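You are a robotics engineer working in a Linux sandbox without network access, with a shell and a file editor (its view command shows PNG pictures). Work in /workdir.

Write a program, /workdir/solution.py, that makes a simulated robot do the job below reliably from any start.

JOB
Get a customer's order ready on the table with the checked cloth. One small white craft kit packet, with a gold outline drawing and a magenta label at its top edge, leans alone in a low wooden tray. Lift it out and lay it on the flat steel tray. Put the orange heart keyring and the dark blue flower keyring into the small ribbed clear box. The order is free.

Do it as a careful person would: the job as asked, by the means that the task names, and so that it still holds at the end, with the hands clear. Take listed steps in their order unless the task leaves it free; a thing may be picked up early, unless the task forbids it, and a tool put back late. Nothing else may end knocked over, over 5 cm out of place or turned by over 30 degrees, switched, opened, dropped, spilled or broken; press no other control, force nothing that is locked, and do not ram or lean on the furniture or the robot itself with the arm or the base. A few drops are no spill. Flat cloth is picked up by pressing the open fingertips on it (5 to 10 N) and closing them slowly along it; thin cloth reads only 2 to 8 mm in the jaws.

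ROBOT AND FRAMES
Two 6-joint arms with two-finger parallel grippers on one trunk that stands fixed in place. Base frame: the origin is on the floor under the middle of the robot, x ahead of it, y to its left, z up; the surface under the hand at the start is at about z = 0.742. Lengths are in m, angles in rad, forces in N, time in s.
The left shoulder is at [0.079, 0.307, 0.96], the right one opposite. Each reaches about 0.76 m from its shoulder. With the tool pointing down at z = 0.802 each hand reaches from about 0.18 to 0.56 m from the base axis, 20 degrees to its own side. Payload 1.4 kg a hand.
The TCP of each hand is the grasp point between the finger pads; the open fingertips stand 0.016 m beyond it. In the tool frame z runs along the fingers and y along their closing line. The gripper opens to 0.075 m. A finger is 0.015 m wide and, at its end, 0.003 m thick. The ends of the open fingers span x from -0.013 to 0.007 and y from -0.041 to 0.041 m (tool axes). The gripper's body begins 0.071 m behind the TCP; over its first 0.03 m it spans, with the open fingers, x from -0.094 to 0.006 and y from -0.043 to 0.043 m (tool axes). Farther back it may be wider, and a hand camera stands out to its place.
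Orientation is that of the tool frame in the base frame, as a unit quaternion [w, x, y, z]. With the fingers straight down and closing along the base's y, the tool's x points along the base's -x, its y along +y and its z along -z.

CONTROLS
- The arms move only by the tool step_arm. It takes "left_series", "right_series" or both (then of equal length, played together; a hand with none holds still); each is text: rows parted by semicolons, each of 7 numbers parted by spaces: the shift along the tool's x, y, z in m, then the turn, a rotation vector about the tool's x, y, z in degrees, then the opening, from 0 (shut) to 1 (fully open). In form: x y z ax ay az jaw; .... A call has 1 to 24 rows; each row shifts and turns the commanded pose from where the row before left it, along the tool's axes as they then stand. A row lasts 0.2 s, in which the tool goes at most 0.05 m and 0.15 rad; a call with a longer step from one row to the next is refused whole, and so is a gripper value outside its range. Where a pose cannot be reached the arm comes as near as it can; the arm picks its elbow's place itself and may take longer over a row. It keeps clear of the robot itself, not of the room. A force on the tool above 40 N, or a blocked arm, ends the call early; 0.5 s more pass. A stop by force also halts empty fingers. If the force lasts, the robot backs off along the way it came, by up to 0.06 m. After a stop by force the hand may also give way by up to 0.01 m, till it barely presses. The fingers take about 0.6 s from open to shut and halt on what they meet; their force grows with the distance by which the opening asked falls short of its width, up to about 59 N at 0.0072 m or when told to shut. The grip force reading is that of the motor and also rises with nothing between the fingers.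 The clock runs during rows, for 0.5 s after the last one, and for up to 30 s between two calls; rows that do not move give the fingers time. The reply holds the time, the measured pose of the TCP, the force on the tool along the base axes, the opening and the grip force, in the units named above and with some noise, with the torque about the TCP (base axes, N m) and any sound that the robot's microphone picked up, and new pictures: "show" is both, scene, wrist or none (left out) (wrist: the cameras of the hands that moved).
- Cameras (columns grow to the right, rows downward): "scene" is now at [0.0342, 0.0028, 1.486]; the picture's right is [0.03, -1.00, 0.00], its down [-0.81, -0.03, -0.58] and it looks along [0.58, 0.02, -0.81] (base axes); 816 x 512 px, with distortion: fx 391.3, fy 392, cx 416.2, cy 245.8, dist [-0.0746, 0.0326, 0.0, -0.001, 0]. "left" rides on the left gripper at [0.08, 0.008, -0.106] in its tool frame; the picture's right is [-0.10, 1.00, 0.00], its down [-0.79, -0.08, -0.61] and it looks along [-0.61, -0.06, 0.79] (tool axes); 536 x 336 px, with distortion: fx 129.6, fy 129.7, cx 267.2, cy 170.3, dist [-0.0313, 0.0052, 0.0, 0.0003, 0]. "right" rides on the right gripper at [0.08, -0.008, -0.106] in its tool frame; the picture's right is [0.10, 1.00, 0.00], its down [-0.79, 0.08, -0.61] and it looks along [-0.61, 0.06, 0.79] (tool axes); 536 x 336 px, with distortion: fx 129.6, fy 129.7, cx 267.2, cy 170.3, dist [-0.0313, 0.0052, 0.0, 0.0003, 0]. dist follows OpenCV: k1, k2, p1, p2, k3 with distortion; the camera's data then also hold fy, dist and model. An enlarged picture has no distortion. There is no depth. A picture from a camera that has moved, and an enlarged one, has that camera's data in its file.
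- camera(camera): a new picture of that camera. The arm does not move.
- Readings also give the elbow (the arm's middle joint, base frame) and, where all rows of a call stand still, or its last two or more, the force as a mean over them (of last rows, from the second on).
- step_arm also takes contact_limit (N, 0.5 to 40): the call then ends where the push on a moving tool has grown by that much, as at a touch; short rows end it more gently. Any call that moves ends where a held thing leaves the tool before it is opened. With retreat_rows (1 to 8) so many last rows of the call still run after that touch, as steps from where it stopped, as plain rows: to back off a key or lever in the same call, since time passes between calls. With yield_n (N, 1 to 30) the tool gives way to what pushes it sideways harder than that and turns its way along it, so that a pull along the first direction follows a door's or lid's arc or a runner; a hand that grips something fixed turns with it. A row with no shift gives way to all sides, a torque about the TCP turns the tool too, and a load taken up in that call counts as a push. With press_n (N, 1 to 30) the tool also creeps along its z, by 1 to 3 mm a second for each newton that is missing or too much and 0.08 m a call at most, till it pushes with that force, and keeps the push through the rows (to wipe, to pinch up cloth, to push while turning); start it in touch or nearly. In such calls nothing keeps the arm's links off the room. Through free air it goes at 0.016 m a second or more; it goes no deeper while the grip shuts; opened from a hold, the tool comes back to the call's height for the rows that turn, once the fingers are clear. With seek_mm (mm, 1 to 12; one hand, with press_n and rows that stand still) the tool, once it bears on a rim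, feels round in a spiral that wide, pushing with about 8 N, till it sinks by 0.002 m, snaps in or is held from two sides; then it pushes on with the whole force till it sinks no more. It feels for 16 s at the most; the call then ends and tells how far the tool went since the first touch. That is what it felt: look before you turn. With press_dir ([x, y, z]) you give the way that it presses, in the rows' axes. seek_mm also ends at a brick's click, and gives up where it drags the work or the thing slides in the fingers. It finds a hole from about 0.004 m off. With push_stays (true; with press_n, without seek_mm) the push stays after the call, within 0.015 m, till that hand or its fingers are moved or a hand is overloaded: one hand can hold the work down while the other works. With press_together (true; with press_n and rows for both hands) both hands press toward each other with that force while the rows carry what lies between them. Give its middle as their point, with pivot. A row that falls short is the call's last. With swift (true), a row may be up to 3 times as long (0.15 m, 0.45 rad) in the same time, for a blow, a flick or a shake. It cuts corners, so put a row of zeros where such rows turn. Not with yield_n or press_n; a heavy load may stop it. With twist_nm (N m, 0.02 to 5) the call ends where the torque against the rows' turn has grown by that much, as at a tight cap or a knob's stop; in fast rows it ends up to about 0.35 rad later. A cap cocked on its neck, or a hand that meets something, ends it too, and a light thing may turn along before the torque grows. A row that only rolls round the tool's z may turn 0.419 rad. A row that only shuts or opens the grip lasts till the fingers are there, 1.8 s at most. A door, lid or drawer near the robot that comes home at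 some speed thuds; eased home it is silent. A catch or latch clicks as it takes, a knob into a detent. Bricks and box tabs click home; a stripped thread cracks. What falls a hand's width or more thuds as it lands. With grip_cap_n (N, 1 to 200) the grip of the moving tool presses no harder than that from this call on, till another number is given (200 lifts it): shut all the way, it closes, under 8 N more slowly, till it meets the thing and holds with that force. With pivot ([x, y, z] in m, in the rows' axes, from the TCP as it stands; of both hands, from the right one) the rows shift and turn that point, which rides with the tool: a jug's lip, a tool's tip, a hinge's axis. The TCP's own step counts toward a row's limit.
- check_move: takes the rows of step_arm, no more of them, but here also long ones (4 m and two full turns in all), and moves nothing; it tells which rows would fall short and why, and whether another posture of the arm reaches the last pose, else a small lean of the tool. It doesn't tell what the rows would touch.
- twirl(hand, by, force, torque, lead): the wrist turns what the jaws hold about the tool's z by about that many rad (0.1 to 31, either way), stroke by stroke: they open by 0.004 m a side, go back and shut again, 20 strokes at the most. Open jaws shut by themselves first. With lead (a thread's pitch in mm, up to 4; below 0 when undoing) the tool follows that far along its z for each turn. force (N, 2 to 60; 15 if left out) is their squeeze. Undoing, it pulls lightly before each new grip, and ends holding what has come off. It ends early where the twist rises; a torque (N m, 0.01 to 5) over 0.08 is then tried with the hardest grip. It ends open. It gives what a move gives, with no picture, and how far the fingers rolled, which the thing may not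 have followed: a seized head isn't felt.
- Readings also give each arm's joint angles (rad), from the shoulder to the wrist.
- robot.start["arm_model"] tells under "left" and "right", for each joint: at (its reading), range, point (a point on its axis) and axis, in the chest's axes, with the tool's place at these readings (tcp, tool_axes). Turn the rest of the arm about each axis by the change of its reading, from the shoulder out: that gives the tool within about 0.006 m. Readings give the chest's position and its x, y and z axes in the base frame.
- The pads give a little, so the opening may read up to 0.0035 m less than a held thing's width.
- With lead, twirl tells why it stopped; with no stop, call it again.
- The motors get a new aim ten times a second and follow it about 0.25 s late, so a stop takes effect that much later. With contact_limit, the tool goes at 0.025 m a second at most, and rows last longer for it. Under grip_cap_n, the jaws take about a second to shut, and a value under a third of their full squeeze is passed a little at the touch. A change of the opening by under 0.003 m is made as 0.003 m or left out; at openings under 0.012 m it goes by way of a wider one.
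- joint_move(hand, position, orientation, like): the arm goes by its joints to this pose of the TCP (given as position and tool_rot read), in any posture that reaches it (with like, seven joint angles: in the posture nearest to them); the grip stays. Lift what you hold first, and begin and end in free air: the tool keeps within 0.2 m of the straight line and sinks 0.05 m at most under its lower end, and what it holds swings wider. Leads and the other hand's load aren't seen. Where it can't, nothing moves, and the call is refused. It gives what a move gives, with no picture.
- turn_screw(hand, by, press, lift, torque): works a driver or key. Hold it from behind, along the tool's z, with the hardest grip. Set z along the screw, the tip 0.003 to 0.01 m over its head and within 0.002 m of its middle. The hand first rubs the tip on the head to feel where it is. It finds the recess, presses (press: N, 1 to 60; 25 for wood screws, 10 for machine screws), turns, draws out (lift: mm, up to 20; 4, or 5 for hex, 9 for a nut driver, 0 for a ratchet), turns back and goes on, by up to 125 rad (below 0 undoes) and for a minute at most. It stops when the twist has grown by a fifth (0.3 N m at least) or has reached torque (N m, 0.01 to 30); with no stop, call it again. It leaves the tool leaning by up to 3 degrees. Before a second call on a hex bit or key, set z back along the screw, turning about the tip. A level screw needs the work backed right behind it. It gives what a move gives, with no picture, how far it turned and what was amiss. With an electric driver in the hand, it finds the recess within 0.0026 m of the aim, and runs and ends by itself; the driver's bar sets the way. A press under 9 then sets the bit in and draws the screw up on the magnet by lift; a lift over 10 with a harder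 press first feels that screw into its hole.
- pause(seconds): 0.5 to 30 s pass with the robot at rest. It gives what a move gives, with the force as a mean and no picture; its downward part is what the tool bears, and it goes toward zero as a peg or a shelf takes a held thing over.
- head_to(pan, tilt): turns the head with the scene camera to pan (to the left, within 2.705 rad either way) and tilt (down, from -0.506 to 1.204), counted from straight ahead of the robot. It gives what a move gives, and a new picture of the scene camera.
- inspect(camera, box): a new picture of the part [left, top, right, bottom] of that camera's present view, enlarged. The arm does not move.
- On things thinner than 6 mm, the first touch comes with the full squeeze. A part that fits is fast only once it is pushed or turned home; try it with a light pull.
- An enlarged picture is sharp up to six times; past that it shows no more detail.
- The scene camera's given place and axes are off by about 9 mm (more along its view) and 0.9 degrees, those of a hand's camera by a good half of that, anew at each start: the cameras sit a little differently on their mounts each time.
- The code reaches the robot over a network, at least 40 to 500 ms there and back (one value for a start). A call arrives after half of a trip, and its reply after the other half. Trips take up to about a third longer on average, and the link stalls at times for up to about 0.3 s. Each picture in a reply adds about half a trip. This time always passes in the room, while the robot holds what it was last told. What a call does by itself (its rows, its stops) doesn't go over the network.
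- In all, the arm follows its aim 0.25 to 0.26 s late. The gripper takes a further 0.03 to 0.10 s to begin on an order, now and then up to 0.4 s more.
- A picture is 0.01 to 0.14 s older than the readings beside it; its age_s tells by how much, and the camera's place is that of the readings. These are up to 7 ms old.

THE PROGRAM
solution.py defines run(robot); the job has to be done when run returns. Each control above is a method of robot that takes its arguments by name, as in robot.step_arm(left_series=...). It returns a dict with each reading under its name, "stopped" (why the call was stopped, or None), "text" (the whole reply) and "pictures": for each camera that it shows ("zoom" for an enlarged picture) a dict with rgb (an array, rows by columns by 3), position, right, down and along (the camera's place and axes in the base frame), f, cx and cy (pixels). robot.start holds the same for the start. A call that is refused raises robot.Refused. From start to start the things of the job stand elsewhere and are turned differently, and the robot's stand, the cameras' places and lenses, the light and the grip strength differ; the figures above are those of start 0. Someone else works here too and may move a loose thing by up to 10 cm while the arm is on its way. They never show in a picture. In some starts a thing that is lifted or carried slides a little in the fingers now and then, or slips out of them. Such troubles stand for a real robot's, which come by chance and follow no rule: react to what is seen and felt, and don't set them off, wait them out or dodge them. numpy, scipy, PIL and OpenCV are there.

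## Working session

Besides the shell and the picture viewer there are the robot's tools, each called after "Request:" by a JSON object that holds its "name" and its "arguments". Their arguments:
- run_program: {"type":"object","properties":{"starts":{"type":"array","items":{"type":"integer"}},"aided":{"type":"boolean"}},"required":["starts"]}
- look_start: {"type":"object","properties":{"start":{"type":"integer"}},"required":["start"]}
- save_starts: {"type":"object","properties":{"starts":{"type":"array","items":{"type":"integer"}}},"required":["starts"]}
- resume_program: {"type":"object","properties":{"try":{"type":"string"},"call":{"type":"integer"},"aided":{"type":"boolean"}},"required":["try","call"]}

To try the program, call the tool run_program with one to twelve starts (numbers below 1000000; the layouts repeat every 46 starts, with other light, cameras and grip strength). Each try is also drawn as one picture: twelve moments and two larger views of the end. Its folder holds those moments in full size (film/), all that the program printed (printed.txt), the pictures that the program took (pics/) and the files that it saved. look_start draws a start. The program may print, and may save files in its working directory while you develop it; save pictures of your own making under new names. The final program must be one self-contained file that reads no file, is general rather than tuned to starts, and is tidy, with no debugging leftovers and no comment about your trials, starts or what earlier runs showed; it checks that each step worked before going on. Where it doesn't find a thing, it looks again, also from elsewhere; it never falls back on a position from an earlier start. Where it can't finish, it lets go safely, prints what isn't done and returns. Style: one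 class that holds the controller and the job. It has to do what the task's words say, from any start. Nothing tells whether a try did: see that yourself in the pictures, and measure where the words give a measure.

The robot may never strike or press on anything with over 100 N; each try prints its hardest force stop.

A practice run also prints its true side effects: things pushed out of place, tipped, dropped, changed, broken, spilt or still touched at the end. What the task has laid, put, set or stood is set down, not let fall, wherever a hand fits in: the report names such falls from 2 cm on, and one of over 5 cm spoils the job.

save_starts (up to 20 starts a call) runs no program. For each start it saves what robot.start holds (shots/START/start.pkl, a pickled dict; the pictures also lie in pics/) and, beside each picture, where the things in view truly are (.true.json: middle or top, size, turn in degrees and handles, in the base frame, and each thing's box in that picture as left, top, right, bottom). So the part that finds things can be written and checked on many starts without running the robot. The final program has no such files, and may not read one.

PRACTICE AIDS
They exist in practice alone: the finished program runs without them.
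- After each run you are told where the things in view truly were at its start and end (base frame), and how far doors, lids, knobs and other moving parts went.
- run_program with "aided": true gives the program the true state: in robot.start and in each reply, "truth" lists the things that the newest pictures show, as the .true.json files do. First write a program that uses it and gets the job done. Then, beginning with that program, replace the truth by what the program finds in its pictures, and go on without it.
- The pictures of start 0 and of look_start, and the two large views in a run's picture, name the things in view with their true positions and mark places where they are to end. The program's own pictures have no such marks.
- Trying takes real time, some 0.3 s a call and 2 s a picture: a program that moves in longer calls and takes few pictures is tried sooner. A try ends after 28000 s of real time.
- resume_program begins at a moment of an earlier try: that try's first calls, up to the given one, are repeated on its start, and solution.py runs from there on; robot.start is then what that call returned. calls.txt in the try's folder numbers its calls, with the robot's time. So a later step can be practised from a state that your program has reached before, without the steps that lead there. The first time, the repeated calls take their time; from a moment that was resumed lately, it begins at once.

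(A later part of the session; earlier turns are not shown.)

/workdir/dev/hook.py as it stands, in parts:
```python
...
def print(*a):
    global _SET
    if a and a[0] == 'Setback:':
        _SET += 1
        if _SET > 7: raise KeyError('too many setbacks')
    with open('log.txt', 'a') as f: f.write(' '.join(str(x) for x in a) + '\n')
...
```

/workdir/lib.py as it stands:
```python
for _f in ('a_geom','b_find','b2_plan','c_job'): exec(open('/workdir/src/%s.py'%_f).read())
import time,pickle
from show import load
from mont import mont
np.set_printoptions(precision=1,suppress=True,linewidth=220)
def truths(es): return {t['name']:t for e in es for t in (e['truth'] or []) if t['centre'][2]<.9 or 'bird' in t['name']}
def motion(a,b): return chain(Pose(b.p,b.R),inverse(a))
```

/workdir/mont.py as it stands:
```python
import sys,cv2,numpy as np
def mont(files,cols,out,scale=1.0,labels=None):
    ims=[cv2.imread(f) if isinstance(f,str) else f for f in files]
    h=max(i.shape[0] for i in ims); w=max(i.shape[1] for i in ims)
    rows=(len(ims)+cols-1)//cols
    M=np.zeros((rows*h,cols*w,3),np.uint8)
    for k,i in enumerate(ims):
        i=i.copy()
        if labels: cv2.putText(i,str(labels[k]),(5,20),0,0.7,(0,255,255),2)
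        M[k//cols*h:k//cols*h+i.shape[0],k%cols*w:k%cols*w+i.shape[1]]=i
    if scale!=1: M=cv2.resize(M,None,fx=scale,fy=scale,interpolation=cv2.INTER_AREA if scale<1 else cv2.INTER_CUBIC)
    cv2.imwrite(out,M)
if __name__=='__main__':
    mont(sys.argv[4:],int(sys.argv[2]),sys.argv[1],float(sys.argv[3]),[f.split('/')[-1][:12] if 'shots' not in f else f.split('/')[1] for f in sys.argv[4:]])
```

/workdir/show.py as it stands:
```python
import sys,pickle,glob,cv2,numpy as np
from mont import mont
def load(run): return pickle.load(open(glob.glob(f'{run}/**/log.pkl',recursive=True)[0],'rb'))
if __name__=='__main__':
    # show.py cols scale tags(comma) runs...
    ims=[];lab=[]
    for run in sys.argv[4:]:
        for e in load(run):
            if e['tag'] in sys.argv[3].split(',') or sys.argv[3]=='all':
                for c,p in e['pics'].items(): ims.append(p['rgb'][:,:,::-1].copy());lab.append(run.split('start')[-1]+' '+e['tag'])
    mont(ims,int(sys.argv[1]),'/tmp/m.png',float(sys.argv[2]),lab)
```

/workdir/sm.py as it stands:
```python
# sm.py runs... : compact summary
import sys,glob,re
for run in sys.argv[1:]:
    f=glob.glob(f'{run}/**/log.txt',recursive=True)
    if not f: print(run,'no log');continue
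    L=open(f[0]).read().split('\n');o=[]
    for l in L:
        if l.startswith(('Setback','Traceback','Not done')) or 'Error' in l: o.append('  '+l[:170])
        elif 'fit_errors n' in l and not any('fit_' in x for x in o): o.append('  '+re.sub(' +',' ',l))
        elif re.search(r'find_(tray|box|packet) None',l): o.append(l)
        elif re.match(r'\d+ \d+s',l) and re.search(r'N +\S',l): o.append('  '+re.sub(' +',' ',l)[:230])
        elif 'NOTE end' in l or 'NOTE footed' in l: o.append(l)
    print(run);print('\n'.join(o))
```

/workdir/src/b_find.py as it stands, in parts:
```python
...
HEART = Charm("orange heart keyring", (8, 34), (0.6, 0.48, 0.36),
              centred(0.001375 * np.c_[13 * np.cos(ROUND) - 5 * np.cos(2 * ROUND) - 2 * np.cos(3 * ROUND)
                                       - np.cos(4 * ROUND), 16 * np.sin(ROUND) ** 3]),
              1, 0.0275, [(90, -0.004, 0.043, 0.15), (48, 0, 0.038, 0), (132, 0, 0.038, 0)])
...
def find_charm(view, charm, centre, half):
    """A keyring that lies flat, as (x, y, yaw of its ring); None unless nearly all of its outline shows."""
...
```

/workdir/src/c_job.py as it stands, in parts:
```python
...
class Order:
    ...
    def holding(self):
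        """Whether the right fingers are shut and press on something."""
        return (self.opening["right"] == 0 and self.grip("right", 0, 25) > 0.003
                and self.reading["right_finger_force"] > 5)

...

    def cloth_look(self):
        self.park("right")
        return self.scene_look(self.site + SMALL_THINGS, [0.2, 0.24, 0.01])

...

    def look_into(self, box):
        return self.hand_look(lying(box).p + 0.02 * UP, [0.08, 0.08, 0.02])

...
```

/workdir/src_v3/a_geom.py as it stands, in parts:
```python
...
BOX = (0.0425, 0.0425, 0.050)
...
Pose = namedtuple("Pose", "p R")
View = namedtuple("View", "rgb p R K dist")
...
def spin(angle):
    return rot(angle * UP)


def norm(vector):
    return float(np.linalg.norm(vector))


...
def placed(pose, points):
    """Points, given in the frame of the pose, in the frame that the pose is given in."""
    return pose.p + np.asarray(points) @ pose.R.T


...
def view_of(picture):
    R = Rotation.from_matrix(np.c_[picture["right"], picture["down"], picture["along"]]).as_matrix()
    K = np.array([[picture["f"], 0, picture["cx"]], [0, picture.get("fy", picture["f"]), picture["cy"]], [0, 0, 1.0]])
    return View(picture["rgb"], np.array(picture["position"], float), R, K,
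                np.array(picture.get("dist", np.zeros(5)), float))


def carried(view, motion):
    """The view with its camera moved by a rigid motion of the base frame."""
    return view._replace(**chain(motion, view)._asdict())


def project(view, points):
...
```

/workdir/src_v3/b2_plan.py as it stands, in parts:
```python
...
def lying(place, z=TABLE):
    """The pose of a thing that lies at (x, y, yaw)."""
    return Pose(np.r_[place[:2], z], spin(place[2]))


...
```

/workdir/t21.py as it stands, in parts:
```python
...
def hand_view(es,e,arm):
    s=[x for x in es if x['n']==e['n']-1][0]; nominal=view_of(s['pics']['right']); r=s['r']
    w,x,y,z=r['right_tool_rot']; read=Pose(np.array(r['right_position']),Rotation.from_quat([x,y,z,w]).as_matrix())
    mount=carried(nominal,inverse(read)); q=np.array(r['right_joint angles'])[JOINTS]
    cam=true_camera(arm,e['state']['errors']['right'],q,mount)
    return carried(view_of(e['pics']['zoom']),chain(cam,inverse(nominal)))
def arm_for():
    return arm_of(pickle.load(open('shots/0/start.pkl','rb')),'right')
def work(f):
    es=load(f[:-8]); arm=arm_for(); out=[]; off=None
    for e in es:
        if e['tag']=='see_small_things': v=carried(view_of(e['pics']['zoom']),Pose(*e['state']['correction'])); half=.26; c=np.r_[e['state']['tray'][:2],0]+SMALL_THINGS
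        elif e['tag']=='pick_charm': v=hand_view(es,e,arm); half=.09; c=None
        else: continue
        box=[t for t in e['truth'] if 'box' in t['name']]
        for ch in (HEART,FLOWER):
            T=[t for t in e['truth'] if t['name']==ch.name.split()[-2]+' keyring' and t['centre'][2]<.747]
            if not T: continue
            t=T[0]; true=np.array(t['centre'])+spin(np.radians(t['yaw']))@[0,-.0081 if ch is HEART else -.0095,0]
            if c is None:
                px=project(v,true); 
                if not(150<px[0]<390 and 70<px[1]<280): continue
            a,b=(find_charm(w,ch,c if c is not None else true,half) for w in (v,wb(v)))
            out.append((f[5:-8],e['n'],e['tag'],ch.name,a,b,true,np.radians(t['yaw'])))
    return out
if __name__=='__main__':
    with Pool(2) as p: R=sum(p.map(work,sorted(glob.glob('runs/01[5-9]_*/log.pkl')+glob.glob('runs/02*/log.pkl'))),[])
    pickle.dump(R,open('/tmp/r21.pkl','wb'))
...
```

Request:
{"name": "run_program", "arguments": {"starts": [110,119,120,121,122,123,124,125,126,127,138,139], "aided": true}}

```text
start 110: the program ran to its end; ended at 182 s after 116 calls; force stops 0; side effects: none; picture: runs/024_start110/film.png
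truly, at the start (base frame, m): bird small batik kit middle [0.53, 0.267, 0.827], turned 180.0 degrees; bun tray middle [0.5, 0.05, 0.751], turned 180.0 degrees; heart keyring middle [0.368, -0.133, 0.745], turned 98.0 degrees; ribbed clear box middle [0.515, -0.278, 0.767], turned -17.0 degrees; flower keyring middle [0.454, -0.107, 0.745], turned -126.0 degrees; wooden small kit tray middle [0.51, 0.27, 0.82], turned 180.0 degrees; heart keyring middle [0.688, -0.086, 0.949], turned -141.0 degrees; wooden big kit tray middle [0.685, 0.565, 1.03], turned 180.0 degrees; flower large batik kit middle [0.685, 0.519, 1.111], turned 180.0 degrees; fish large batik kit middle [0.685, 0.527, 1.106], turned 180.0 degrees; turtle large batik kit middle [0.685, 0.51, 1.119], turned 180.0 degrees; butterfly large batik kit middle [0.685, 0.536, 1.104], turned 180.0 degrees; star keyring middle [0.689, -0.088, 1.169], turned -141.0 degrees; star keyring middle [0.735, -0.144, 0.949], turned -141.0 degrees
truly, at the end (base frame, m): bird small batik kit middle [0.508, 0.046, 0.761], turned 91.0 degrees; bun tray middle [0.5, 0.05, 0.751], turned 180.0 degrees; heart keyring middle [0.512, -0.285, 0.749], turned 165.0 degrees; ribbed clear box middle [0.514, -0.279, 0.767], turned -16.0 degrees; flower keyring middle [0.513, -0.279, 0.756], turned -109.0 degrees; wooden small kit tray middle [0.51, 0.269, 0.82], turned -180.0 degrees; wooden big kit tray middle [0.685, 0.565, 1.03], turned 180.0 degrees; butterfly large batik kit middle [0.685, 0.536, 1.104], turned 180.0 degrees; fish large batik kit middle [0.685, 0.527, 1.106], turned 180.0 degrees; flower large batik kit middle [0.685, 0.519, 1.111], turned 180.0 degrees

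start 119: the program ran to its end; ended at 227 s after 116 calls; force stops 0; side effects: none; picture: runs/024_start119/film.png
truly, at the start (base frame, m): bird small batik kit middle [0.48, 0.267, 0.827], turned 180.0 degrees; bun tray middle [0.45, 0.05, 0.751], turned 180.0 degrees; heart keyring middle [0.369, -0.131, 0.745], turned -119.0 degrees; ribbed clear box middle [0.383, -0.282, 0.767], turned 113.0 degrees; flower keyring middle [0.474, -0.107, 0.745], turned 155.0 degrees; wooden small kit tray middle [0.46, 0.27, 0.82], turned 180.0 degrees; heart keyring middle [0.638, -0.086, 0.949], turned -141.0 degrees; star keyring middle [0.685, -0.144, 0.949], turned -141.0 degrees; pegboard stand middle [0.706, -0.155, 1.06], turned 129.0 degrees; flower keyring middle [0.728, -0.2, 0.949], turned -141.0 degrees; framed drawing middle [0.7, 0.325, 0.93], turned 118.0 degrees; bamboo shelf middle [0.725, 0.295, 0.985], turned 180.0 degrees
truly, at the end (base frame, m): bird small batik kit middle [0.452, 0.042, 0.764], turned 89.0 degrees; bun tray middle [0.45, 0.05, 0.751], turned 180.0 degrees; heart keyring middle [0.382, -0.282, 0.749], turned -66.0 degrees; ribbed clear box middle [0.383, -0.282, 0.767], turned 113.0 degrees; flower keyring middle [0.382, -0.283, 0.756], turned 116.0 degrees; wooden small kit tray middle [0.46, 0.269, 0.82], turned 180.0 degrees; wooden big kit tray middle [0.635, 0.565, 1.03], turned 180.0 degrees; butterfly large batik kit middle [0.635, 0.536, 1.104], turned 180.0 degrees; fish large batik kit middle [0.635, 0.527, 1.106], turned 180.0 degrees; flower large batik kit middle [0.635, 0.519, 1.111], turned 180.0 degrees; turtle large batik kit middle [0.635, 0.51, 1.119], turned 180.0 degrees

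start 120: the program ran to its end; ended at 183 s after 118 calls; force stops 0; side effects: none; picture: runs/024_start120/film.png
truly, at the start (base frame, m): bird small batik kit middle [0.53, 0.267, 0.827], turned 180.0 degrees; bun tray middle [0.5, 0.05, 0.751], turned 180.0 degrees; heart keyring middle [0.351, -0.115, 0.745], turned -176.0 degrees; ribbed clear box middle [0.457, -0.303, 0.767], turned 20.0 degrees; flower keyring middle [0.513, -0.146, 0.745], turned -60.0 degrees; wooden small kit tray middle [0.51, 0.27, 0.82], turned 180.0 degrees; wooden big kit tray middle [0.685, 0.565, 1.03], turned 180.0 degrees; heart keyring middle [0.688, -0.086, 0.949], turned -141.0 degrees; flower large batik kit middle [0.685, 0.519, 1.111], turned 180.0 degrees; fish large batik kit middle [0.685, 0.527, 1.106], turned 180.0 degrees; butterfly large batik kit middle [0.685, 0.536, 1.104], turned 180.0 degrees; turtle large batik kit middle [0.685, 0.51, 1.119], turned 180.0 degrees
truly, at the end (base frame, m): bird small batik kit middle [0.502, 0.046, 0.761], turned 91.0 degrees; bun tray middle [0.5, 0.05, 0.751], turned 180.0 degrees; heart keyring middle [0.453, -0.31, 0.749], turned -111.0 degrees; ribbed clear box middle [0.457, -0.303, 0.767], turned 20.0 degrees; flower keyring middle [0.456, -0.305, 0.756], turned -71.0 degrees; wooden small kit tray middle [0.51, 0.27, 0.82], turned 180.0 degrees; wooden big kit tray middle [0.685, 0.565, 1.03], turned 180.0 degrees; butterfly large batik kit middle [0.685, 0.536, 1.104], turned 180.0 degrees; fish large batik kit middle [0.685, 0.527, 1.106], turned 180.0 degrees; flower large batik kit middle [0.685, 0.519, 1.111], turned 180.0 degrees; turtle large batik kit middle [0.685, 0.51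, 1.119], turned 180.0 degrees

start 121: the program ran to its end; ended at 225 s after 116 calls; force stops 0; side effects: none; picture: runs/024_start121/film.png
truly, at the start (base frame, m): bird small batik kit middle [0.53, 0.267, 0.827], turned 180.0 degrees; bun tray middle [0.5, 0.05, 0.751], turned 180.0 degrees; heart keyring middle [0.411, -0.117, 0.745], turned -167.0 degrees; ribbed clear box middle [0.481, -0.272, 0.767], turned -1.0 degrees; flower keyring middle [0.545, -0.146, 0.745], turned -130.0 degrees; wooden small kit tray middle [0.51, 0.27, 0.82], turned 180.0 degrees; heart keyring middle [0.688, -0.086, 0.949], turned -141.0 degrees; wooden big kit tray middle [0.685, 0.565, 1.03], turned 180.0 degrees; turtle large batik kit middle [0.685, 0.51, 1.119], turned 180.0 degrees; flower large batik kit middle [0.685, 0.519, 1.111], turned 180.0 degrees; fish large batik kit middle [0.685, 0.527, 1.106], turned 180.0 degrees; butterfly large batik kit middle [0.685, 0.536, 1.104], turned 180.0 degrees; star keyring middle [0.735, -0.144, 0.949], turned -141.0 degrees; star keyring middle [0.689, -0.088, 1.169], turned -141.0 degrees
truly, at the end (base frame, m): bird small batik kit middle [0.507, 0.043, 0.764], turned 90.0 degrees; bun tray middle [0.5, 0.05, 0.751], turned 180.0 degrees; heart keyring middle [0.478, -0.274, 0.749], turned -93.0 degrees; ribbed clear box middle [0.481, -0.272, 0.767], turned -1.0 degrees; flower keyring middle [0.482, -0.271, 0.755], turned -85.0 degrees; wooden small kit tray middle [0.51, 0.267, 0.82], turned -180.0 degrees; wooden big kit tray middle [0.685, 0.565, 1.03], turned 180.0 degrees; fish large batik kit middle [0.685, 0.527, 1.106], turned 180.0 degrees; flower large batik kit middle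 [0.685, 0.519, 1.111], turned 180.0 degrees; butterfly large batik kit middle [0.685, 0.536, 1.104], turned 180.0 degrees

start 122: the program ran to its end; ended at 204 s after 130 calls; force stops 0; side effects: none; picture: runs/024_start122/film.png
truly, at the start (base frame, m): bird small batik kit middle [0.529, 0.217, 0.827], turned 180.0 degrees; bun tray middle [0.5, 0.0, 0.751], turned 180.0 degrees; heart keyring middle [0.366, -0.31, 0.745], turned 156.0 degrees; ribbed clear box middle [0.481, -0.328, 0.767], turned 144.0 degrees; flower keyring middle [0.508, -0.206, 0.745], turned -169.0 degrees; wooden small kit tray middle [0.51, 0.22, 0.82], turned 180.0 degrees; wooden big kit tray middle [0.685, 0.515, 1.03], turned 180.0 degrees; heart keyring middle [0.688, -0.136, 0.949], turned -141.0 degrees; fish large batik kit middle [0.685, 0.477, 1.106], turned 180.0 degrees; flower large batik kit middle [0.685, 0.469, 1.111], turned 180.0 degrees; butterfly large batik kit middle [0.685, 0.486, 1.104], turned 180.0 degrees; turtle large batik kit middle [0.685, 0.46, 1.119], turned 180.0 degrees; star keyring middle [0.735, -0.194, 0.949], turned -141.0 degrees; star keyring middle [0.689, -0.138, 1.169], turned -141.0 degrees
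truly, at the end (base frame, m): bird small batik kit middle [0.506, -0.011, 0.764], turned 90.0 degrees; bun tray middle [0.5, 0.0, 0.751], turned 180.0 degrees; heart keyring middle [0.48, -0.33, 0.749], turned 97.0 degrees; ribbed clear box middle [0.481, -0.328, 0.767], turned 144.0 degrees; flower keyring middle [0.473, -0.326, 0.755], turned 89.0 degrees; wooden big kit tray middle [0.685, 0.515, 1.03], turned 180.0 degrees; wooden small kit tray middle [0.51, 0.22, 0.82], turned 180.0 degrees; butterfly large batik kit middle [0.685, 0.486, 1.104], turned 180.0 degrees; fish large batik kit middle [0.685, 0.477, 1.106], turned 180.0 degrees; flower large batik kit middle [0.685, 0.469, 1.111], turned 180.0 degrees; turtle large batik kit middle [0.685, 0.46, 1.119], turned 180.0 degrees

start 123: the program ran to its end; ended at 240 s after 143 calls; force stops 0; side effects: none; picture: runs/024_start123/film.png
truly, at the start (base frame, m): bird small batik kit middle [0.58, 0.267, 0.827], turned 180.0 degrees; bun tray middle [0.55, 0.05, 0.751], turned 180.0 degrees; heart keyring middle [0.491, -0.127, 0.745], turned 68.0 degrees; ribbed clear box middle [0.516, -0.28, 0.767], turned -147.0 degrees; flower keyring middle [0.575, -0.112, 0.745], turned -176.0 degrees; wooden small kit tray middle [0.56, 0.27, 0.82], turned 180.0 degrees; heart keyring middle [0.738, -0.086, 0.949], turned -141.0 degrees
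truly, at the end (base frame, m): bird small batik kit middle [0.555, 0.049, 0.761], turned 91.0 degrees; bun tray middle [0.55, 0.05, 0.751], turned 180.0 degrees; heart keyring middle [0.513, -0.282, 0.749], turned 126.0 degrees; ribbed clear box middle [0.516, -0.28, 0.767], turned -147.0 degrees; flower keyring middle [0.515, -0.292, 0.755], turned 159.0 degrees; wooden small kit tray middle [0.56, 0.269, 0.82], turned 180.0 degrees

start 124: the program ran to its end; ended at 180 s after 121 calls; force stops 0; side effects: none; picture: runs/024_start124/film.png
truly, at the start (base frame, m): bird small batik kit middle [0.529, 0.217, 0.827], turned 180.0 degrees; bun tray middle [0.5, 0.0, 0.751], turned 180.0 degrees; heart keyring middle [0.435, -0.17, 0.745], turned 107.0 degrees; ribbed clear box middle [0.492, -0.306, 0.767], turned 59.0 degrees; flower keyring middle [0.52, -0.189, 0.745], turned -97.0 degrees; heart keyring middle [0.688, -0.136, 0.949], turned -141.0 degrees; wooden small kit tray middle [0.51, 0.22, 0.82], turned 180.0 degrees; wooden big kit tray middle [0.685, 0.515, 1.03], turned 180.0 degrees; star keyring middle [0.735, -0.194, 0.949], turned -141.0 degrees; star keyring middle [0.689, -0.138, 1.169], turned -141.0 degrees; butterfly large batik kit middle [0.685, 0.486, 1.104], turned 180.0 degrees; fish large batik kit middle [0.685, 0.477, 1.106], turned 180.0 degrees; flower large batik kit middle [0.685, 0.469, 1.111], turned 180.0 degrees; turtle large batik kit middle [0.685, 0.46, 1.119], turned 180.0 degrees; pegboard stand middle [0.756, -0.205, 1.06], turned 129.0 degrees; flower keyring middle [0.778, -0.25, 0.949], turned -141.0 degrees
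truly, at the end (base frame, m): bird small batik kit middle [0.51, -0.007, 0.764], turned 90.0 degrees; bun tray middle [0.499, 0.0, 0.751], turned 180.0 degrees; heart keyring middle [0.493, -0.307, 0.749], turned 56.0 degrees; ribbed clear box middle [0.492, -0.306, 0.767], turned 59.0 degrees; flower keyring middle [0.491, -0.307, 0.756], turned -127.0 degrees; wooden small kit tray middle [0.51, 0.22, 0.82], turned 180.0 degrees; wooden big kit tray middle [0.685, 0.515, 1.03], turned 180.0 degrees; butterfly large batik kit middle [0.685, 0.486, 1.104], turned 180.0 degrees; fish large batik kit middle [0.685, 0.477, 1.106], turned 180.0 degrees; flower large batik kit middle [0.685, 0.469, 1.111], turned 180.0 degrees; turtle large batik kit middle [0.685, 0.46, 1.119], turned 180.0 degrees

start 125: the program ran to its end; ended at 278 s after 130 calls; force stops 0; side effects: none; picture: runs/024_start125/film.png
truly, at the start (base frame, m): bird small batik kit middle [0.53, 0.267, 0.827], turned 180.0 degrees; bun tray middle [0.5, 0.05, 0.751], turned 180.0 degrees; heart keyring middle [0.466, -0.148, 0.745], turned 124.0 degrees; ribbed clear box middle [0.412, -0.262, 0.767], turned -72.0 degrees; flower keyring middle [0.543, -0.236, 0.745], turned -1.0 degrees; wooden small kit tray middle [0.51, 0.27, 0.82], turned 180.0 degrees; heart keyring middle [0.688, -0.086, 0.949], turned -141.0 degrees; star keyring middle [0.735, -0.144, 0.949], turned -141.0 degrees; wooden big kit tray middle [0.685, 0.565, 1.03], turned 180.0 degrees; star keyring middle [0.689, -0.088, 1.169], turned -141.0 degrees; flower large batik kit middle [0.685, 0.519, 1.111], turned 180.0 degrees; fish large batik kit middle [0.685, 0.527, 1.106], turned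 180.0 degrees; turtle large batik kit middle [0.685, 0.51, 1.119], turned 180.0 degrees; butterfly large batik kit middle [0.685, 0.536, 1.104], turned 180.0 degrees; pegboard stand middle [0.756, -0.155, 1.06], turned 129.0 degrees; flower keyring middle [0.778, -0.2, 0.949], turned -141.0 degrees
truly, at the end (base frame, m): bird small batik kit middle [0.504, 0.042, 0.764], turned 90.0 degrees; bun tray middle [0.5, 0.05, 0.751], turned 180.0 degrees; heart keyring middle [0.406, -0.267, 0.749], turned 110.0 degrees; ribbed clear box middle [0.411, -0.264, 0.767], turned -72.0 degrees; flower keyring middle [0.415, -0.264, 0.756], turned -66.0 degrees; wooden small kit tray middle [0.511, 0.272, 0.82], turned -180.0 degrees; wooden big kit tray middle [0.685, 0.565, 1.03], turned 180.0 degrees; fish large batik kit middle [0.685, 0.527, 1.106], turned 180.0 degrees; butterfly large batik kit middle [0.685, 0.536, 1.104], turned 180.0 degrees; flower large batik kit middle [0.685, 0.519, 1.111], turned 180.0 degrees; turtle large batik kit middle [0.685, 0.51, 1.119], turned 180.0 degrees

start 126: the program ran to its end; ended at 176 s after 89 calls; force stops 0; side effects: clear box was pushed out of place; clear box is still touched; picture: runs/024_start126/film.png
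truly, at the start (base frame, m): bird small batik kit middle [0.53, 0.317, 0.827], turned 180.0 degrees; bun tray middle [0.5, 0.1, 0.751], turned 180.0 degrees; heart keyring middle [0.403, -0.105, 0.745], turned -73.0 degrees; ribbed clear box middle [0.525, -0.2, 0.767], turned -119.0 degrees; flower keyring middle [0.521, -0.06, 0.745], turned -124.0 degrees; wooden small kit tray middle [0.51, 0.32, 0.82], turned 180.0 degrees; heart keyring middle [0.688, -0.036, 0.949], turned -141.0 degrees; star keyring middle [0.735, -0.094, 0.949], turned -141.0 degrees; star keyring middle [0.689, -0.038, 1.169], turned -141.0 degrees; wooden big kit tray middle [0.685, 0.615, 1.03], turned 180.0 degrees
truly, at the end (base frame, m): bird small batik kit middle [0.53, 0.317, 0.827], turned 180.0 degrees; bun tray middle [0.5, 0.1, 0.751], turned 180.0 degrees; heart keyring middle [0.444, -0.143, 0.922], turned -87.0 degrees; ribbed clear box middle [0.455, -0.144, 0.938], turned -100.0 degrees; flower keyring middle [0.521, -0.06, 0.745], turned -124.0 degrees; heart keyring middle [0.688, -0.036, 0.949], turned -141.0 degrees; star keyring middle [0.735, -0.094, 0.949], turned -141.0 degrees; flower keyring middle [0.778, -0.15, 0.949], turned -141.0 degrees; pegboard stand middle [0.756, -0.105, 1.06], turned 129.0 degrees; star keyring middle [0.689, -0.038, 1.169], turned -141.0 degrees; wooden small kit tray middle [0.51, 0.32, 0.82], turned 180.0 degrees; heart keyring middle [0.778, -0.148, 1.169], turned -141.0 degrees; wooden big kit tray middle [0.685, 0.615, 1.03], turned 180.0 degrees; star keyring middle [0.825, -0.206, 1.169], turned -141.0 degrees

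start 127: the program ran to its end; ended at 191 s after 120 calls; force stops 0; side effects: none; picture: runs/024_start127/film.png
truly, at the start (base frame, m): bird small batik kit middle [0.53, 0.267, 0.827], turned 180.0 degrees; bun tray middle [0.5, 0.05, 0.751], turned 180.0 degrees; heart keyring middle [0.366, -0.126, 0.745], turned 136.0 degrees; ribbed clear box middle [0.416, -0.26, 0.767], turned 174.0 degrees; flower keyring middle [0.543, -0.206, 0.745], turned -88.0 degrees; wooden small kit tray middle [0.51, 0.27, 0.82], turned 180.0 degrees; heart keyring middle [0.688, -0.086, 0.949], turned -141.0 degrees; wooden big kit tray middle [0.685, 0.565, 1.03], turned 180.0 degrees; flower large batik kit middle [0.685, 0.519, 1.111], turned 180.0 degrees; fish large batik kit middle [0.685, 0.527, 1.106], turned 180.0 degrees; turtle large batik kit middle [0.685, 0.51, 1.119], turned 180.0 degrees; butterfly large batik kit middle [0.685, 0.536, 1.104], turned 180.0 degrees; star keyring middle [0.735, -0.144, 0.949], turned -141.0 degrees
truly, at the end (base frame, m): bird small batik kit middle [0.511, 0.047, 0.761], turned 91.0 degrees; bun tray middle [0.499, 0.05, 0.751], turned 180.0 degrees; heart keyring middle [0.413, -0.261, 0.749], turned 86.0 degrees; ribbed clear box middle [0.416, -0.26, 0.767], turned 174.0 degrees; flower keyring middle [0.417, -0.262, 0.756], turned -90.0 degrees; wooden small kit tray middle [0.51, 0.27, 0.82], turned 180.0 degrees; wooden big kit tray middle [0.685, 0.565, 1.03], turned 180.0 degrees; butterfly large batik kit middle [0.685, 0.536, 1.104], turned 180.0 degrees; fish large batik kit middle [0.685, 0.527, 1.106], turned 180.0 degrees; flower large batik kit middle [0.685, 0.519, 1.111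], turned 180.0 degrees; turtle large batik kit middle [0.685, 0.51, 1.119], turned 180.0 degrees

start 138: the program ran to its end; ended at 192 s after 110 calls; force stops 0; side effects: none; picture: runs/024_start138/film.png
truly, at the start (base frame, m): bird small batik kit middle [0.529, 0.217, 0.827], turned 180.0 degrees; bun tray middle [0.5, 0.0, 0.751], turned 180.0 degrees; heart keyring middle [0.361, -0.199, 0.745], turned -116.0 degrees; ribbed clear box middle [0.405, -0.338, 0.767], turned -125.0 degrees; flower keyring middle [0.538, -0.186, 0.745], turned -65.0 degrees; wooden small kit tray middle [0.51, 0.22, 0.82], turned 180.0 degrees; wooden big kit tray middle [0.685, 0.515, 1.03], turned 180.0 degrees; heart keyring middle [0.688, -0.136, 0.949], turned -141.0 degrees; fish large batik kit middle [0.685, 0.477, 1.106], turned 180.0 degrees; butterfly large batik kit middle [0.685, 0.486, 1.104], turned 180.0 degrees; flower large batik kit middle [0.685, 0.469, 1.111], turned 180.0 degrees; turtle large batik kit middle [0.685, 0.46, 1.119], turned 180.0 degrees; star keyring middle [0.689, -0.138, 1.169], turned -141.0 degrees; star keyring middle [0.735, -0.194, 0.949], turned -141.0 degrees
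truly, at the end (base frame, m): bird small batik kit middle [0.504, -0.01, 0.764], turned 90.0 degrees; bun tray middle [0.5, 0.0, 0.751], turned 180.0 degrees; heart keyring middle [0.403, -0.337, 0.749], turned -125.0 degrees; ribbed clear box middle [0.405, -0.338, 0.767], turned -125.0 degrees; flower keyring middle [0.406, -0.339, 0.755], turned -128.0 degrees; wooden small kit tray middle [0.51, 0.22, 0.82], turned 180.0 degrees; wooden big kit tray middle [0.685, 0.515, 1.03], turned 180.0 degrees; butterfly large batik kit middle [0.685, 0.486, 1.104], turned 180.0 degrees; fish large batik kit middle [0.685, 0.477, 1.106], turned 180.0 degrees; flower large batik kit middle [0.685, 0.469, 1.111], turned 180.0 degrees; turtle large batik kit middle [0.685, 0.46, 1.119], turned 180.0 degrees

start 139: the program ran to its end; ended at 204 s after 121 calls; force stops 0; side effects: none; picture: runs/024_start139/film.png
truly, at the start (base frame, m): bird small batik kit middle [0.529, 0.217, 0.827], turned 180.0 degrees; bun tray middle [0.5, 0.0, 0.751], turned 180.0 degrees; heart keyring middle [0.463, -0.143, 0.745], turned 90.0 degrees; ribbed clear box middle [0.386, -0.346, 0.767], turned 112.0 degrees; flower keyring middle [0.534, -0.234, 0.745], turned -102.0 degrees; wooden small kit tray middle [0.51, 0.22, 0.82], turned 180.0 degrees; wooden big kit tray middle [0.685, 0.515, 1.03], turned 180.0 degrees; heart keyring middle [0.688, -0.136, 0.949], turned -141.0 degrees; fish large batik kit middle [0.685, 0.477, 1.106], turned 180.0 degrees; butterfly large batik kit middle [0.685, 0.486, 1.104], turned 180.0 degrees; flower large batik kit middle [0.685, 0.469, 1.111], turned 180.0 degrees; turtle large batik kit middle [0.685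, 0.46, 1.119], turned 180.0 degrees; star keyring middle [0.689, -0.138, 1.169], turned -141.0 degrees
truly, at the end (base frame, m): bird small batik kit middle [0.513, -0.004, 0.761], turned 91.0 degrees; bun tray middle [0.5, 0.0, 0.751], turned 180.0 degrees; heart keyring middle [0.376, -0.354, 0.749], turned 158.0 degrees; ribbed clear box middle [0.386, -0.346, 0.767], turned 112.0 degrees; flower keyring middle [0.388, -0.348, 0.756], turned -64.0 degrees; wooden small kit tray middle [0.51, 0.22, 0.82], turned 180.0 degrees; wooden big kit tray middle [0.685, 0.515, 1.03], turned 180.0 degrees; butterfly large batik kit middle [0.685, 0.486, 1.104], turned 180.0 degrees; fish large batik kit middle [0.685, 0.477, 1.106], turned 180.0 degrees; flower large batik kit middle [0.685, 0.469, 1.111], turned 180.0 degrees; turtle large batik kit middle [0.685, 0.46, 1.119], turned 180.0 degrees
```

```bash
cd /workdir && python3 sm.py runs/024_* | grep -v fit_errors; grep -v fit_errors runs/024_start126/log.txt | cut -c1-220 | sed -n '24,110p'
```

```text
runs/024_start110
   NOTE end [508.  46. 761.] 91.0 2
runs/024_start119
   NOTE end [452.  42. 764.] 89.0 0
runs/024_start120
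   NOTE end [502.  46. 761.] 91.0 2
runs/024_start121
   NOTE end [507.  43. 764.] 90.0 0
runs/024_start122
  Setback: the fingers missed the dark blue flower keyring
   NOTE end [506. -11. 764.] 90.0 0
runs/024_start123
  Setback: the fingers missed the dark blue flower keyring
   NOTE end [555.  49. 761.] 91.0 2
runs/024_start124
   NOTE end [510.  -7. 764.] 90.0 0
runs/024_start125
  Setback: the fingers missed the dark blue flower keyring
   NOTE end [504.  42. 764.] 90.0 0
runs/024_start126
  Setback: the orange heart keyring doesn't show in the box
   find_box None
   find_box None
  Setback: the clear box isn't in sight
   find_box None
   find_box None
  Setback: the clear box isn't in sight
   find_box None
   find_box None
  Setback: the clear box isn't in sight
   find_box None
   find_box None
  Setback: the clear box isn't in sight
   find_box None
  Setback: the orange heart keyring doesn't show in the box
   find_box None
   find_box None
  Setback: the clear box isn't in sight
   find_box None
   find_box None
  Traceback (most recent call last):
  RuntimeError: the clear box isn't in sight
  Traceback (most recent call last):
  KeyError: 'too many setbacks'
runs/024_start127
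   NOTE end [511.  47. 761.] 91.0 2
runs/024_start138
   NOTE end [504. -10. 764.] 90.0 0
runs/024_start139
   NOTE end [513.  -4. 761.] 91.0 2
   find_charm heart[ 401.3 -104.5   16. ]
   find_charm flower[519.5 -49.3 324. ]
   find_charm heart[ 400.  -102.3   18.3]
   find_charm flower[517.9 -46.9 333. ]
   squares_off [0. 0.]
22 45s follow<travel<park r [ 200.9 -520.2  981. ] F [ 3. -4.  2.] open 75.1 0N  
   find_box [ 532.  -195.   -27.6]
   find_charm heart[ 401.7 -104.2   16. ]
   find_charm flower[520.3 -48.7 327. ]
24 51s follow<travel<pick_charm r [ 399.5 -103.9  828.6] F [-4. -3.  3.] open 65.0 0N  
   find_charm heart[ 402.5 -103.6   18.3]
27 53s follow<settle<pick_charm r [ 405.3 -103.5  773.2] F [-1.  1.  3.] open 65.0 0N  
   settled [ 0.9 -0.5  0.1] [ 0.1  0.1 -0.4] q [ 30.  37. 104.  27.  92.   8.]
28 54s follow<pick_charm<stow r [ 403.8 -101.9  758.9] F [-3. -2.  5.] open 65.0 0N  
29 57s grip<pick_charm<stow r [ 405.5 -103.9  758.9] F [-5. -2.  6.] open 43.0 16N  
30 59s follow<rise<drop_charm r [ 407.  -101.7  835.2] F [ 6.  4. -2.] open 43.0 16N  
31 63s follow<travel<drop_charm r [ 529.7 -192.7  833.8] F [-7. -1. -1.] open 43.0 16N  
   find_box [ 536. -185.    0.]
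34 66s follow<settle<drop_charm r [ 530.1 -190.3  817.7] F [ 7.  1. -1.] open 43.0 16N  
35 66s follow<settle<drop_charm r [ 529.9 -188.4  818.7] F [11.  3. -2.] open 43.0 16N  
36 68s follow<settle<drop_charm r [ 527.6 -188.9  818.9] F [-4. -2. -2.] open 43.0 16N  
37 69s follow<settle<drop_charm r [ 534.4 -189.4  826.1] F [10.  2. -0.] open 43.0 16N  
   settled [ 4.2 -0.4  5. ] [ 0.2 -0.9 -0.2] q [13. 50. 67. 50. 95. 23.]
38 71s follow<drop_charm<stow r [ 529.8 -189.6  771.7] F [4. 1. 0.] open 43.0 16N  
39 72s grip<drop_charm<stow r [ 527.8 -189.4  769.8] F [-4. -2.  1.] open 47.3 0N  
40 74s follow<drop_charm<stow r [ 527.7 -188.7  843.7] F [ 1. -1. -3.] open 47.3 0N  
   shows_in_box False
Setback: the orange heart keyring doesn't show in the box
43 76s follow<rise<park r [ 526.4 -190.1  875.1] F [-6. -2. -4.] open 47.3 0N  
44 81s follow<travel<park r [ 199.5 -520.4  980.9] F [ 4. -4.  1.] open 47.3 0N  
   find_box None
46 87s follow<travel<see_small_things r [ 455.7 -134.6  941.1] F [-12.  -5.  -4.] open 47.7 0N  
   find_box None
Setback: the clear box isn't in sight
49 93s follow<travel<park r [ 199.8 -519.7  978.4] F [ 4. -6.  2.] open 47.9 0N  
   find_box None
51 99s follow<travel<see_small_things r [ 456.2 -133.8  940.7] F [-3. -2. -3.] open 48.2 0N  
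   find_box None
Setback: the clear box isn't in sight
54 106s follow<travel<park r [ 199.5 -520.4  980.9] F [ 2. -4.  1.] open 48.4 0N  
   find_box None
58 114s follow<travel<see_small_things r [ 457.8 -133.2  940.3] F [-8. -3. -5.] open 48.8 0N  
   find_box None
Setback: the clear box isn't in sight
61 121s follow<travel<park r [ 198.7 -518.7  976.9] F [ 3. -2.  1.] open 49.1 0N  
   find_box None
65 129s follow<travel<see_small_things r [ 458.2 -136.   942.4] F [6. 2. 1.] open 49.5 0N  
   find_box None
Setback: the clear box isn't in sight
68 136s follow<travel<park r [ 198.5 -517.8  980.4] F [ 4. -2. -1.] open 49.7 0N  
   find_box None
72 144s follow<travel<see_small_things r [ 458.  -136.9  941.5] F [-12.  -4.  -4.] open 50.0 0N  
   find_box [ 628.  -303.     2.3]
   find_charm None
   find_charm flower[520.4 -48.8 330. ]
75 149s follow<travel<stow r [ 628.7 -304.   868.4] F [-6.  1.  0.] open 50.2 0N  
   find_charm None
   find_charm None
   shows_in_box False
Setback: the orange heart keyring doesn't show in the box
80 157s follow<travel<park r [ 201.4 -517.6  979.3] F [ 3. -3.  1.] open 50.6 0N  
   find_box None
82 162s follow<travel<see_small_things r [ 458.2 -136.9  941.1] F [-11.  -5.  -4.] open 50.9 0N  
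   find_box None
Setback: the clear box isn't in sight
85 169s follow<travel<park r [ 200.7 -520.   978.9] F [ 2. -3.  1.] open 51.1 0N  
   find_box None
87 174s follow<travel<see_small_things r [ 456.3 -136.3  941.7] F [-12.  -5.  -3.] open 51.5 0N  
   find_box None
Traceback (most recent call last):
  File "solution.py", line 1204, in attempt
    step(*arguments)
    ~~~~^^^^^^^^^^^^
  File "solution.py", line 1031, in stow
    box, places = self.see_small_things()
                  ~~~~~~~~~~~~~~~~~~~~~^^
  File "solution.py", line 917, in see_small_things
    raise RuntimeError("the clear box isn't in sight")
RuntimeError: the clear box isn't in sight

During handling of the above exception, another exception occurred:

Traceback (most recent call last):
  File "solution.py", line 1292, in run
    try: o.fulfil(); o.note('end')
         ~~~~~~~~^^
  File "solution.py", line 1219, in fulfil
```

View /workdir/runs/024_start126/film.png

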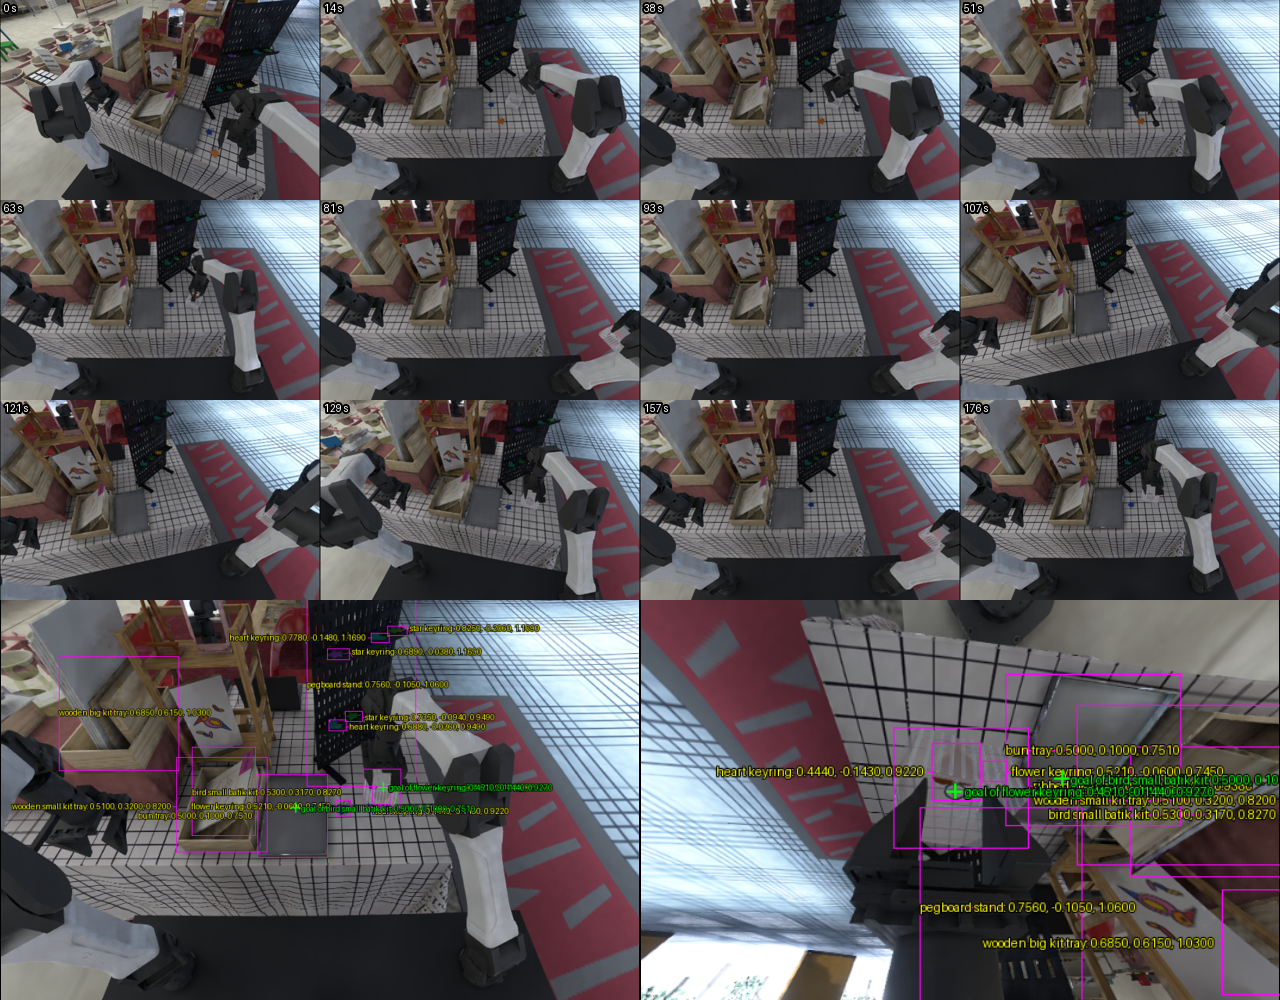

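```bash
cd /workdir && cat > t25.py <<'E'
import re,glob,pickle
from t21 import *
# collects (head view, hand view, truth) for every look into the box with a load
arm=arm_for(); R=[]
for f in sorted(glob.glob('runs/01[5-9]_*/log.pkl')+glob.glob('runs/02*/log.pkl')):
    es=load(f[:-8]); last=None;off=None
    for i,e in enumerate(es):
        T=[t for t in e['truth'] or [] if 'box' in t['name']]
        if e['tag'] in('see_small_things','cloth_look') and e['pics'].get('zoom') is not None and e['pics']['zoom']['position'][2]>1.3:
            v=carried(view_of(e['pics']['zoom']),Pose(*e['state']['correction']))
            if off is None:
                t=[t for t in e['truth'] if t['name']=='heart keyring' and t['centre'][2]<.8][0]
                off=find_charm(v,HEART,np.array(t['centre']),.08)[:2]-(t['centre']+spin(np.radians(t['yaw']))@[0,-.0081,0])[:2]
            last=(v,T)
        if e['tag']=='look_into' and T and e['r']['right_finger_force']>5 and last[1] and norm(np.subtract(T[0]['centre'],last[1][0]['centre']))<.002:
            true=np.r_[T[0]['centre'][:2]+off,np.radians(T[0]['yaw'])]
            R.append((f[5:-8],e['n'],tuple(last[0]),tuple(hand_view(es,e,arm)),e['state']['phase'],true))
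pickle.dump(R,open('/tmp/boxviews.pkl','wb')); print(len(R))
E
python3 t25.py; cat > /tmp/a.py <<'E'
from lib import *
R=pickle.load(open('/tmp/boxviews.pkl','rb'))
def draw(v,place,col,im):
    for z in (0,BOX[2]):
        c=placed(lying(place),[[BOX[0],BOX[1],z],[-BOX[0],BOX[1],z],[-BOX[0],-BOX[1],z],[BOX[0],-BOX[1],z]])
        for p in project(v,c): cv2.circle(im,tuple(int(x) for x in p),3,col,-1)
ims=[]
for r in [r for r in R if '126' in r[0]]+R[-30::9]:
    for v in (View(*r[2]),View(*r[3])):
        im=v.rgb[:,:,::-1].copy(); draw(v,r[5],(0,255,0),im)
        c=project(v,lying(r[5]).p+[0,0,.025]); s=v.K[0,0]*.09/norm(v.p-lying(r[5]).p)
        M=np.array([[200/s,0,200-c[0]*200/s],[0,200/s,200-c[1]*200/s]])
        ims.append(cv2.warpAffine(im,M,(400,400),flags=cv2.INTER_CUBIC))
mont(ims[:8],4,'/tmp/m.png')
E
python3 /tmp/a.py; grep -h -B1 "grip<drop_charm" runs/02*/log.txt | grep -o "open [0-9.]*" | awk '{print $2}' | paste - - | awk '{printf "%.1f\n",$2-$1}' | sort -n | uniq -c
```

```text
144
      1 4.3
      1 6.5
      1 6.7
      8 6.8
     12 6.9
     51 7.0
     12 7.1
      2 7.2
      2 7.3
```

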